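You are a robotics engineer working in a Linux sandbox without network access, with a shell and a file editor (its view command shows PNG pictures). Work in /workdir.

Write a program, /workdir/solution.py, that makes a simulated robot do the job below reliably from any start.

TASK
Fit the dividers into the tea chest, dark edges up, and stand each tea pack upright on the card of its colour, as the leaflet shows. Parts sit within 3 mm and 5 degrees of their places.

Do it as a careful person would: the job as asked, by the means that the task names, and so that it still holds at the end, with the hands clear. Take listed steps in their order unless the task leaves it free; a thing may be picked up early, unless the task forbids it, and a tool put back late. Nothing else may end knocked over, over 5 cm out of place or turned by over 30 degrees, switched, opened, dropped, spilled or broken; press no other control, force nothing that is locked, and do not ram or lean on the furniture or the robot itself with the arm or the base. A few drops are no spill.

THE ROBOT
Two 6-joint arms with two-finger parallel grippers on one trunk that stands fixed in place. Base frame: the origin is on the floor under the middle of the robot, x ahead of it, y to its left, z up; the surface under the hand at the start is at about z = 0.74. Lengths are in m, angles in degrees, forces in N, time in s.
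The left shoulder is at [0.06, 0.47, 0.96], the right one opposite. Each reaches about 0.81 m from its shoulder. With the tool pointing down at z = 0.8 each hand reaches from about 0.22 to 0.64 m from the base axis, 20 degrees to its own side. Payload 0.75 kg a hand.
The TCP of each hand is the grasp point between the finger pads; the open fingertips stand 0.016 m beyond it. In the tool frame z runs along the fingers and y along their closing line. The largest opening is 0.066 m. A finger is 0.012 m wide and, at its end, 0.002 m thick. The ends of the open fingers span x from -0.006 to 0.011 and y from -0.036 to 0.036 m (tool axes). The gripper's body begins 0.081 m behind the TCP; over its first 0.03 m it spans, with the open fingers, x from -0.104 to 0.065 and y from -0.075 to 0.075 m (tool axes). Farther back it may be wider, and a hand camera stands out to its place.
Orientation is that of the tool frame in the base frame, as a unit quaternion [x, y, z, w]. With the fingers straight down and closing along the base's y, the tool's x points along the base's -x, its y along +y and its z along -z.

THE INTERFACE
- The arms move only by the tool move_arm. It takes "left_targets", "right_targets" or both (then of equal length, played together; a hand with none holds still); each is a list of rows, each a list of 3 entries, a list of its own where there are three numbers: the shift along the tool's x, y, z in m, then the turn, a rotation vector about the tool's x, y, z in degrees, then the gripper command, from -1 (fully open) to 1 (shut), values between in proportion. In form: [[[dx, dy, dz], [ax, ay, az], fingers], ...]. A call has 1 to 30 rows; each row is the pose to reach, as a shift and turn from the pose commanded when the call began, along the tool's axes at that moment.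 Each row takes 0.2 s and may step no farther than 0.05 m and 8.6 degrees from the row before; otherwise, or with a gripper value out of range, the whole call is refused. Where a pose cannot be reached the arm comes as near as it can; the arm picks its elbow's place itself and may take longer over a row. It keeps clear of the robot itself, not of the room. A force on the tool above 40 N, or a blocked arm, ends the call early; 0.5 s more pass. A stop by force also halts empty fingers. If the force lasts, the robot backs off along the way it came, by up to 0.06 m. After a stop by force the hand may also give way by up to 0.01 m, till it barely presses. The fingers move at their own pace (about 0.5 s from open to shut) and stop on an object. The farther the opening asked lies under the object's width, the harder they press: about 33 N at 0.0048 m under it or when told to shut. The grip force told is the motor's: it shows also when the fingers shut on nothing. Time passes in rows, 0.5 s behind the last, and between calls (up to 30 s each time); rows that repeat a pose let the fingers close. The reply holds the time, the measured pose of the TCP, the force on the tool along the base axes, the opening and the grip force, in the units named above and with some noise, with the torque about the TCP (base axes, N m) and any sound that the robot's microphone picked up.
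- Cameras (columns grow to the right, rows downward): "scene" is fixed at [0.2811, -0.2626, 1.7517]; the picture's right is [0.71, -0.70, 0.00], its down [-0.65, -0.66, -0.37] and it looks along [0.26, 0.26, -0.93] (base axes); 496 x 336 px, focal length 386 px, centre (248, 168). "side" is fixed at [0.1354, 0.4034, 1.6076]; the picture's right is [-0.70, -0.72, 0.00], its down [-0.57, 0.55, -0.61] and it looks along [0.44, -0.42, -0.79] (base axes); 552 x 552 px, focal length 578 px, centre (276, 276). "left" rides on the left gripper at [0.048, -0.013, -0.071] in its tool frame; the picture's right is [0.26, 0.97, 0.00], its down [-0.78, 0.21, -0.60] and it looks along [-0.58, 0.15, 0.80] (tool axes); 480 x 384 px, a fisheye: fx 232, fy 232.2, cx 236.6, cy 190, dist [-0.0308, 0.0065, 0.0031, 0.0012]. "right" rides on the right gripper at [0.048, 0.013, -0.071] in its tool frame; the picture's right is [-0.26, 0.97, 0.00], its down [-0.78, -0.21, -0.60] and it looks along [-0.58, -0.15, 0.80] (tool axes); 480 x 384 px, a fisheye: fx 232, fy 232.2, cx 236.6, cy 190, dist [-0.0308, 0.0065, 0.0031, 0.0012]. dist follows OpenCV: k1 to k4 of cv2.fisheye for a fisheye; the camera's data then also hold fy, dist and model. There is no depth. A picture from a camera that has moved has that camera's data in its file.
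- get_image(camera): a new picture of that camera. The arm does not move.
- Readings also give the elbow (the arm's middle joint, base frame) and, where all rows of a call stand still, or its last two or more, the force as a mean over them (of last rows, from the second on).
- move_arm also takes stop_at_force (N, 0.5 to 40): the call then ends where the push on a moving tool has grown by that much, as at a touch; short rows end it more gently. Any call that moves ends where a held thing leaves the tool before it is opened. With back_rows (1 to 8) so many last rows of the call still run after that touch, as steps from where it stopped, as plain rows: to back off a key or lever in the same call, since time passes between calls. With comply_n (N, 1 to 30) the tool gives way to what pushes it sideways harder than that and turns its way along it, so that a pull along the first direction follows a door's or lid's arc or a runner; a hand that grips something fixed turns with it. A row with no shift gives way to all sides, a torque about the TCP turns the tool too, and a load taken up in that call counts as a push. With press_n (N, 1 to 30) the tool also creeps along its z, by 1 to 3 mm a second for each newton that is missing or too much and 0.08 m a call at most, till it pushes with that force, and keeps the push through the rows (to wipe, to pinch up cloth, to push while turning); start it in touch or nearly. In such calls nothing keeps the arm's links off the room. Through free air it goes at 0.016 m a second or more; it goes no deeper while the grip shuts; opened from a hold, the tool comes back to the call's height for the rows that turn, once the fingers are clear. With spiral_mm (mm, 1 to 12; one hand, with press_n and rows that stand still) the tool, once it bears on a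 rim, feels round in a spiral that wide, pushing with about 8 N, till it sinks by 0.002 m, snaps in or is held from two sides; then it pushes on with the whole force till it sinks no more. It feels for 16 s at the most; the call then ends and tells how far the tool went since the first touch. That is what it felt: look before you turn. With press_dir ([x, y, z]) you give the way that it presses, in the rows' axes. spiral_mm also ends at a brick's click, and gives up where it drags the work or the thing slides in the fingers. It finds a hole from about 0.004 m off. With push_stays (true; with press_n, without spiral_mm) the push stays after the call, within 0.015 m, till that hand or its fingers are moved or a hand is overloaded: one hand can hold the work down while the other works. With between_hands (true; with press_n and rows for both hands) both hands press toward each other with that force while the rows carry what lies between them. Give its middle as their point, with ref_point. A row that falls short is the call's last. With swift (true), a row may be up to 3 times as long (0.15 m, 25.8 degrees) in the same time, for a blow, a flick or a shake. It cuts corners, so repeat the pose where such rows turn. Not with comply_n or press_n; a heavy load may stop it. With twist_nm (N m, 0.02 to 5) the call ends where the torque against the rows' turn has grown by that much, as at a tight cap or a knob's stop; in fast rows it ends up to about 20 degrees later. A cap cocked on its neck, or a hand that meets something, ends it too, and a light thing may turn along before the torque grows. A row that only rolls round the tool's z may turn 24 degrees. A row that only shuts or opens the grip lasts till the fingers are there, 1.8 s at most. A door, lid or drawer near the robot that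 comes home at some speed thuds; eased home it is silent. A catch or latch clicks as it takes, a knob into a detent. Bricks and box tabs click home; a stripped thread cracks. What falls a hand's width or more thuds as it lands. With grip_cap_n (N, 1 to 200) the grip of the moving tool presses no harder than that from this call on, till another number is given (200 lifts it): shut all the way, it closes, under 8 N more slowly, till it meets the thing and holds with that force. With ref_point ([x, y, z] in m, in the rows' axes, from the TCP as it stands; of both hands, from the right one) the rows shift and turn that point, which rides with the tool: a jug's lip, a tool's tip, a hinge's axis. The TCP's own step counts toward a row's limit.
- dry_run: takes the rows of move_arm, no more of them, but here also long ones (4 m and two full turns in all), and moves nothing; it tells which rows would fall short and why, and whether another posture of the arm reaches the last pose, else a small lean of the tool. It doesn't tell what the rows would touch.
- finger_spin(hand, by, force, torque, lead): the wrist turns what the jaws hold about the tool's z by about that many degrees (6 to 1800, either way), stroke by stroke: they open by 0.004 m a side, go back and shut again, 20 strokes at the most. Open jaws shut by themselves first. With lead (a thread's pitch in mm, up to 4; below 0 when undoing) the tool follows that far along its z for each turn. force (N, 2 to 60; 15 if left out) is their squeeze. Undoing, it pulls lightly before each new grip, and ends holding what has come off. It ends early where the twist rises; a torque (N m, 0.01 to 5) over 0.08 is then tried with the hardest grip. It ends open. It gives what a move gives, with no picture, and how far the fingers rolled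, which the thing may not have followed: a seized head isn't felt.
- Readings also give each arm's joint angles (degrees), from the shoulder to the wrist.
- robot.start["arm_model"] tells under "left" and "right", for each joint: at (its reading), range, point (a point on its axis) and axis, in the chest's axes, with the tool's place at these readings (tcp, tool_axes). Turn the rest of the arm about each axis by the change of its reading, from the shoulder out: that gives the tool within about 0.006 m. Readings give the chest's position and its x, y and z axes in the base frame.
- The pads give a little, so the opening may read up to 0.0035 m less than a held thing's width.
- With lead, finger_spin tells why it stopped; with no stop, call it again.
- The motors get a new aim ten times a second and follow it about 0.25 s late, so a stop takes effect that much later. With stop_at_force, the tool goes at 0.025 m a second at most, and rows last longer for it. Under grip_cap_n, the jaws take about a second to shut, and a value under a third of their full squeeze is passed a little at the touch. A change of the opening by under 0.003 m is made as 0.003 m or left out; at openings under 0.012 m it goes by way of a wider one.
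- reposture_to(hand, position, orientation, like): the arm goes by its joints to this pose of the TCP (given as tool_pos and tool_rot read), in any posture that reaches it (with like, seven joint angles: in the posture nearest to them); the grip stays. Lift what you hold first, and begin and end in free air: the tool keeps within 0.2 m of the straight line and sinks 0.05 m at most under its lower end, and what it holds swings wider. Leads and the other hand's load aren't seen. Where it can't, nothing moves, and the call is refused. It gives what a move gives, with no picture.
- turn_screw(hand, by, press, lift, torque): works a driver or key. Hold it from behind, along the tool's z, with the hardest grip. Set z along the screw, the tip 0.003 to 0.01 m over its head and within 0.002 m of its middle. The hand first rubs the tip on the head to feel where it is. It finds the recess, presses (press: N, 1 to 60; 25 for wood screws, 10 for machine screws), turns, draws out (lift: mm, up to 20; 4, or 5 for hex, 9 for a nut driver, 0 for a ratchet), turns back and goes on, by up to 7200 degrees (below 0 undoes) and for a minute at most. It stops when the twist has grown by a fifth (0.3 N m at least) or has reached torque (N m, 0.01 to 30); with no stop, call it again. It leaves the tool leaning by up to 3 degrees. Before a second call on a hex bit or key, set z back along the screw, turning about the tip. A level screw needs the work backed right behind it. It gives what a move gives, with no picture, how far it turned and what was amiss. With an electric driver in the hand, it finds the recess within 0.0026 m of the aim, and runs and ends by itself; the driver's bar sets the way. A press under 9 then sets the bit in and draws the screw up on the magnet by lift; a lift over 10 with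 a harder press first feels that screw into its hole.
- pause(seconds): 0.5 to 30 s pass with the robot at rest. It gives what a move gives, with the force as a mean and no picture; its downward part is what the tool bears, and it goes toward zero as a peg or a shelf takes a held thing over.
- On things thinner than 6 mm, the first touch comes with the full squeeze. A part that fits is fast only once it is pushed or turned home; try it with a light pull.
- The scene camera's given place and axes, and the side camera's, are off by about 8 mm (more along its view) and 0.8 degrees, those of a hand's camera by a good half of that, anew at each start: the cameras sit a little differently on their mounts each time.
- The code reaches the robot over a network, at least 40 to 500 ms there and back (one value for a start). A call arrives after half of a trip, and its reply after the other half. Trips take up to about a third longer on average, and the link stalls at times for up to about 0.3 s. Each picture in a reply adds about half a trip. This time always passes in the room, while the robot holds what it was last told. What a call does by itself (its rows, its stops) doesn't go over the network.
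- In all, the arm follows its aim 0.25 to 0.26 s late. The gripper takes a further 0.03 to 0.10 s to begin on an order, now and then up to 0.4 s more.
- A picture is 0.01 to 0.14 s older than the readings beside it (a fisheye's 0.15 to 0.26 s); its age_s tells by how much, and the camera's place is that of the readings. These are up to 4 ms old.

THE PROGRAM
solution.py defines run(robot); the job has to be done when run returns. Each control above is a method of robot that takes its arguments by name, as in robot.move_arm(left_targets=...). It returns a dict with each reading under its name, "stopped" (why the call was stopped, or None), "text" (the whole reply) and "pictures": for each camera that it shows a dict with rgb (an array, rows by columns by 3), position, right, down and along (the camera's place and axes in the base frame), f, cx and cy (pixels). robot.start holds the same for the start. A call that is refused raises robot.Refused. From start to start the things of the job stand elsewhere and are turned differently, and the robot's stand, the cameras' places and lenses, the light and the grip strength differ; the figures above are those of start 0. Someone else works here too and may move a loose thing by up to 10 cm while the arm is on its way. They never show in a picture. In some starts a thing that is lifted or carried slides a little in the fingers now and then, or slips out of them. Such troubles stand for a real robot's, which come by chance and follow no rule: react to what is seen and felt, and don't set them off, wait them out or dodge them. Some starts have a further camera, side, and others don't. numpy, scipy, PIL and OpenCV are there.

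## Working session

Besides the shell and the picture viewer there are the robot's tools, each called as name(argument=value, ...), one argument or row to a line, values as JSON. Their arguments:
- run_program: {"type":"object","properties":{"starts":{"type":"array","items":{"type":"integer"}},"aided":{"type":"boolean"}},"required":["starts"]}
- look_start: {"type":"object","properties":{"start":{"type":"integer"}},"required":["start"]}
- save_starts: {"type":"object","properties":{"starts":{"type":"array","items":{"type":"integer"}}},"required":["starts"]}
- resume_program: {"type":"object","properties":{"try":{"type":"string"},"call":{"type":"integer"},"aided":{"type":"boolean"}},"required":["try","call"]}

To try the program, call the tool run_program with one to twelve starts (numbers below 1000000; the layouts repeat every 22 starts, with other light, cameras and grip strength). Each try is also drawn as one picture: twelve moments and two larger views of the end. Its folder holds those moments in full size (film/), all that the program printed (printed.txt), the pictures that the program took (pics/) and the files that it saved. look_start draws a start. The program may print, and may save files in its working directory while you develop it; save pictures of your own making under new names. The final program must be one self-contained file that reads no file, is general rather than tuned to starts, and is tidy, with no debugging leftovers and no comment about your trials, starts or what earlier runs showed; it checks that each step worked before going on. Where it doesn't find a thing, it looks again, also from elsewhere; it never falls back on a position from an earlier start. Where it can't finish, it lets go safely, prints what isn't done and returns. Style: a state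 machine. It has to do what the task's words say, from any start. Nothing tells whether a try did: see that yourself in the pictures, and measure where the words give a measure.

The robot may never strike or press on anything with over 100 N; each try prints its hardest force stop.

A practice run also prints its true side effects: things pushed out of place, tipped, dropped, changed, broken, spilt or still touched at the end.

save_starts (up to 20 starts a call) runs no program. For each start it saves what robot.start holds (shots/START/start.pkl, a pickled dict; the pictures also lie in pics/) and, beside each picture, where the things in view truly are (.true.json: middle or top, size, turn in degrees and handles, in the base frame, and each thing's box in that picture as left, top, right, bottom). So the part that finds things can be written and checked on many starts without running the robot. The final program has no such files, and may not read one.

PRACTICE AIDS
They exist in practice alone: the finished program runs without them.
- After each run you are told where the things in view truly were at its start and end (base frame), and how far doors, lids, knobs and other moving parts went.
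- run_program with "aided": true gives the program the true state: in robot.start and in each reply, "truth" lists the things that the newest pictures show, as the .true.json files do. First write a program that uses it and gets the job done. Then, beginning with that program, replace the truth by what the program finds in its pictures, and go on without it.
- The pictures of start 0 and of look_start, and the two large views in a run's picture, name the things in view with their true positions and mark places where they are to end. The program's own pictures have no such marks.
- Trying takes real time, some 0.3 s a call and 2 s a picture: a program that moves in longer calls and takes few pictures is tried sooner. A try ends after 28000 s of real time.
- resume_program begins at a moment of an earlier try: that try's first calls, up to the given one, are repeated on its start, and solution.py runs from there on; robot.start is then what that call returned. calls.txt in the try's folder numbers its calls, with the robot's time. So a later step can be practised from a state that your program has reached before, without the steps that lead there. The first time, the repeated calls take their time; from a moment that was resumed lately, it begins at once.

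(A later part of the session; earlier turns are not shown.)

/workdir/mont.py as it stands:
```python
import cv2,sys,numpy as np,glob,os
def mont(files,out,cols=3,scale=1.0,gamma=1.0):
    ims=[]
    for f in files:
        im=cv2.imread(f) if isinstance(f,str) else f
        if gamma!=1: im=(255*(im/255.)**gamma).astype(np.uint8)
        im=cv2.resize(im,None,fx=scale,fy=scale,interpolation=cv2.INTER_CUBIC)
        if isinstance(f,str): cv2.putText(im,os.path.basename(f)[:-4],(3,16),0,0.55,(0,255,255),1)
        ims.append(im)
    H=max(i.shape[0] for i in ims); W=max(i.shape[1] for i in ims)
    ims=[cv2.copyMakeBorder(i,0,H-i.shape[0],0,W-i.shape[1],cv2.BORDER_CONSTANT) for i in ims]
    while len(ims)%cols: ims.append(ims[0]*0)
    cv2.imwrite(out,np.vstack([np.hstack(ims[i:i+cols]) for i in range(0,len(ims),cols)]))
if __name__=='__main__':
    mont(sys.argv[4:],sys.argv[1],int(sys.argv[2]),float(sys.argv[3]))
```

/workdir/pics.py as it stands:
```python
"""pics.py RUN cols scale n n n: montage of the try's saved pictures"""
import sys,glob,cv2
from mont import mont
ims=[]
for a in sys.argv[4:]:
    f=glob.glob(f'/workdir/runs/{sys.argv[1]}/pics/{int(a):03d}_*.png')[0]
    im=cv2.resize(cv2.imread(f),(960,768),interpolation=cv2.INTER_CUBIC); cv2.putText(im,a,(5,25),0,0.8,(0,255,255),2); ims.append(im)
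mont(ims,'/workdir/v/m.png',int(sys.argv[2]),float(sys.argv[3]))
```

View /workdir/v/a.png

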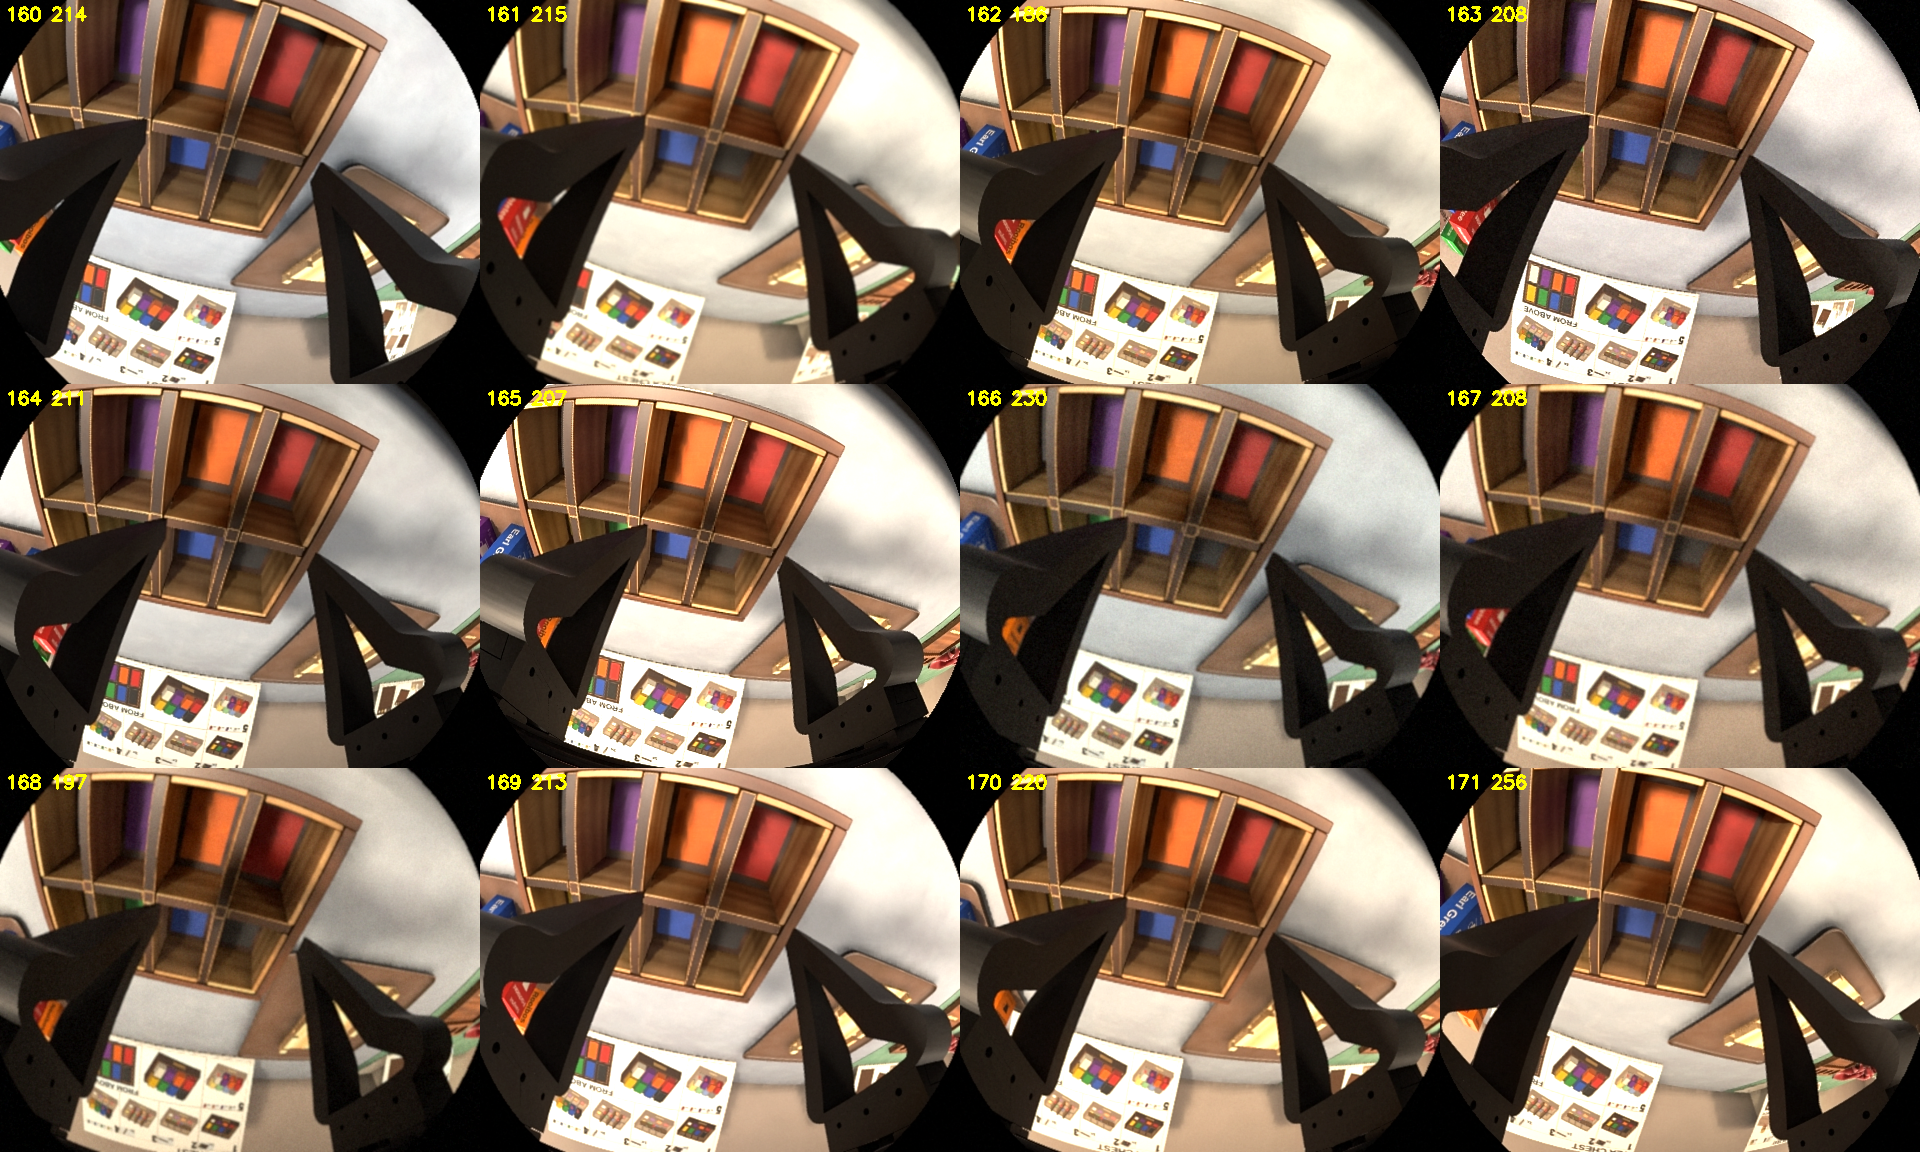

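View /workdir/v/b.png

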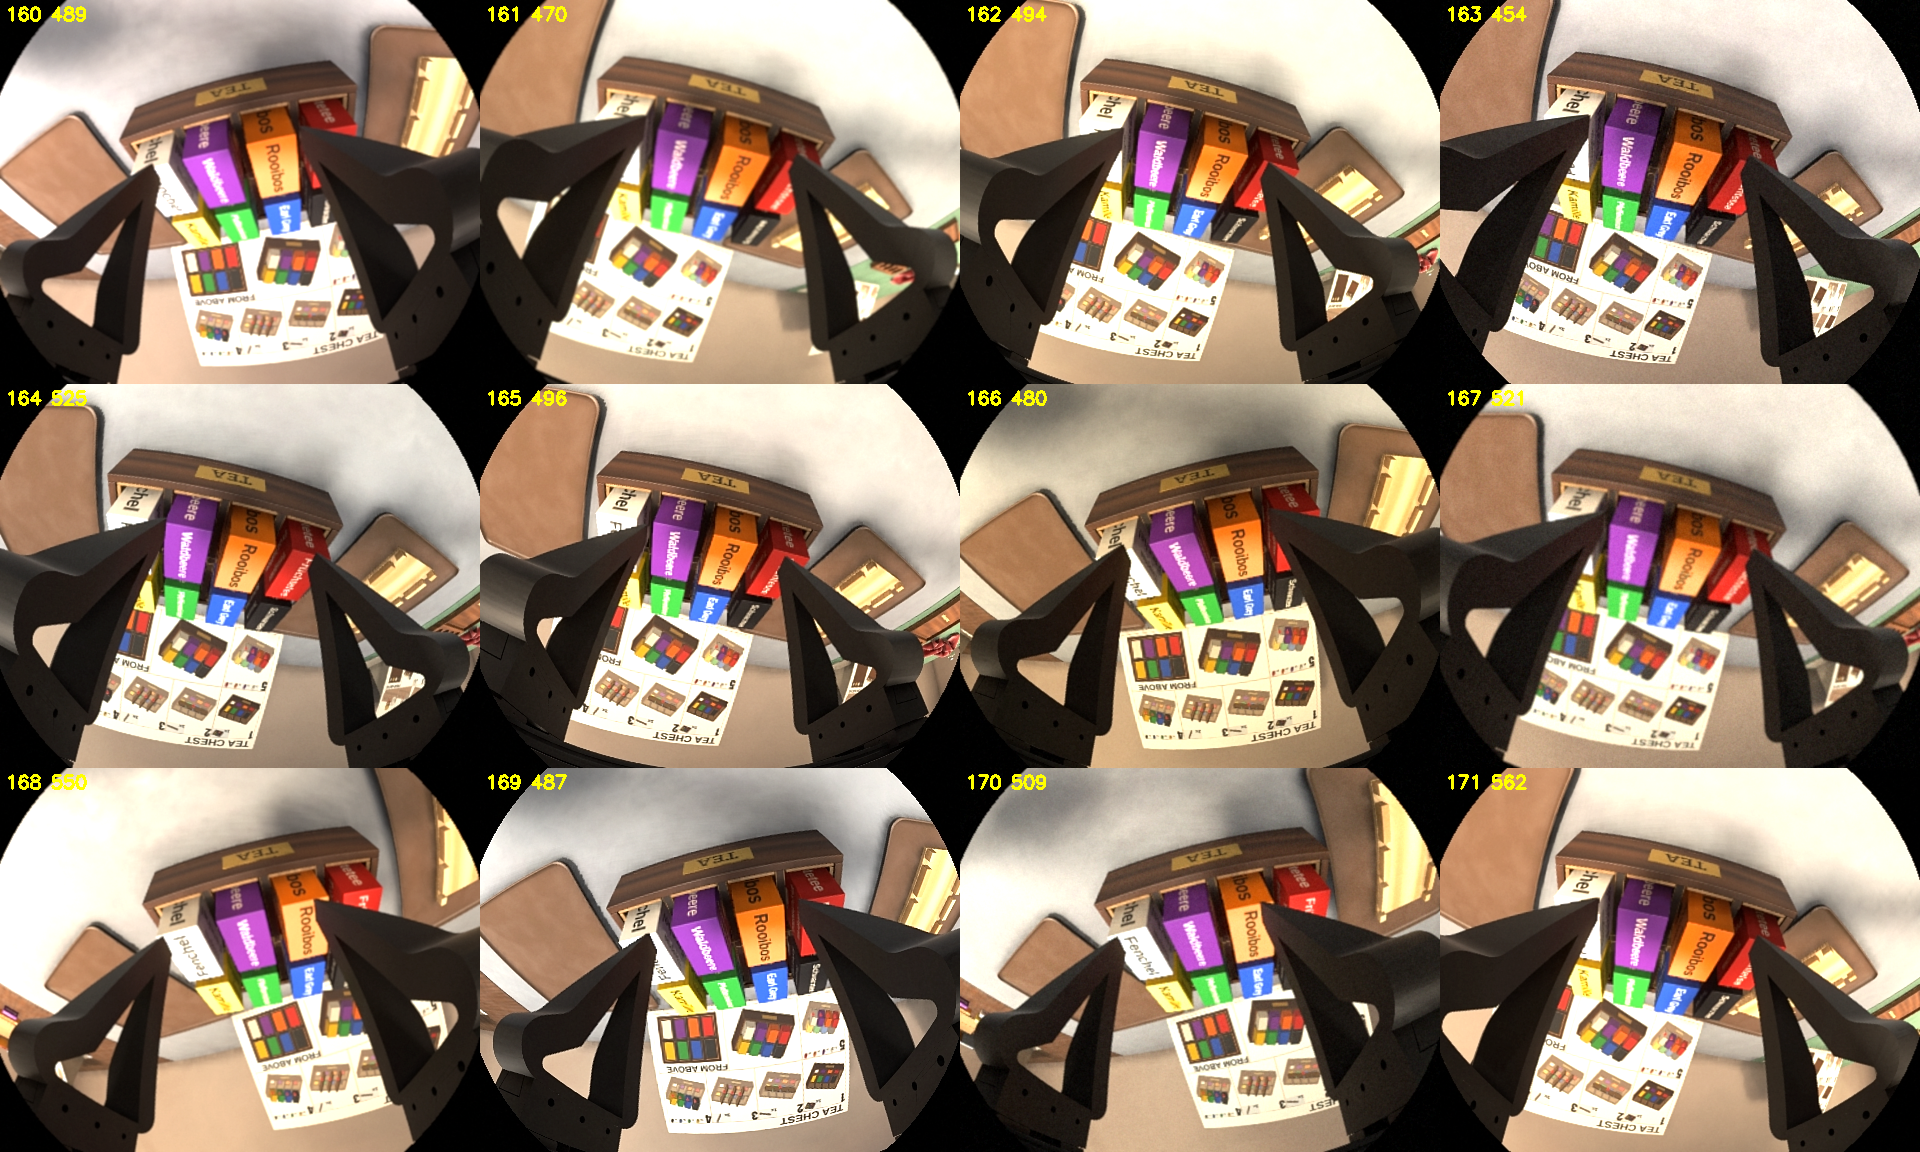

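```bash
cd /workdir && cmp solution.py final_v4.py && echo same; grep -nE "open\(|pickle|imwrite|imread|truth|DEV|np\.load|np\.save|start [0-9]" solution.py; grep -n "#" solution.py | grep -v -- "-----" | cut -c1-170; python3 pics.py 061_start171 3 0.45 129 137 145; python3 - <<'EOF'
import cv2,numpy as np,glob
a=cv2.imread('v/m.png')
b=cv2.imread(glob.glob('runs/061_start170/pics/509_*.png')[0])[225:375,220:420]
b=cv2.resize(cv2.rotate(b,cv2.ROTATE_180),None,fx=3.5,fy=3.5,interpolation=cv2.INTER_CUBIC)
c=np.zeros((b.shape[0],a.shape[1],3),np.uint8); c[:,:b.shape[1]]=b
cv2.imwrite('v/m2.png',np.vstack([a,c]))
EOF
```

```text
same
126:    if colour == "lit orange":  # glare turns it to a pale yellow
368:            if kind == "far strip":  # blur can merge a divider's dark strip with the 1 mm of wood around it
832:    ASKEW = 25  # the tilt in the fingers from which on it needs a new hold
892:    CREEP = 0.4  # how far it lags behind when the chest is pushed home
999:            if thing in (self.chest, self.holder):  # their patterns repeat, so a fit may be some steps off
1144:CLEAR, HIGH = TABLE + 0.13, TABLE + 0.21  # to cross the bench without a pack, and with one
1148:# The way (x, y, z, roll) round a pack that fills the whole opening: one finger goes down first and shoves it along.
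1349:        shut(arm, pack, width, 2 * pack.FORCE)  # from a lighter grip, opening would be too small a change
1532:            with suppress(Setback):  # down here the hand's shadow may hide it
```

View /workdir/v/m2.png

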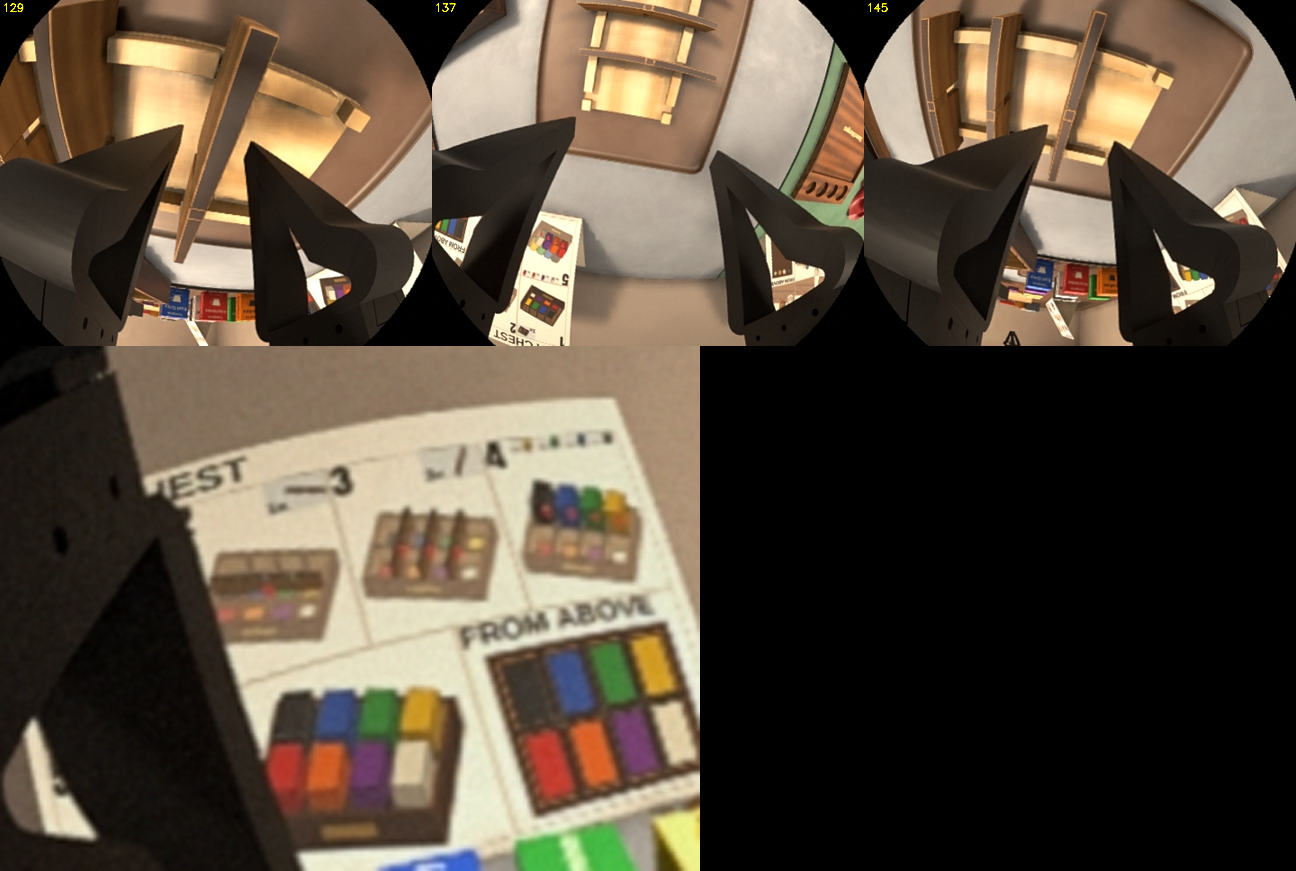

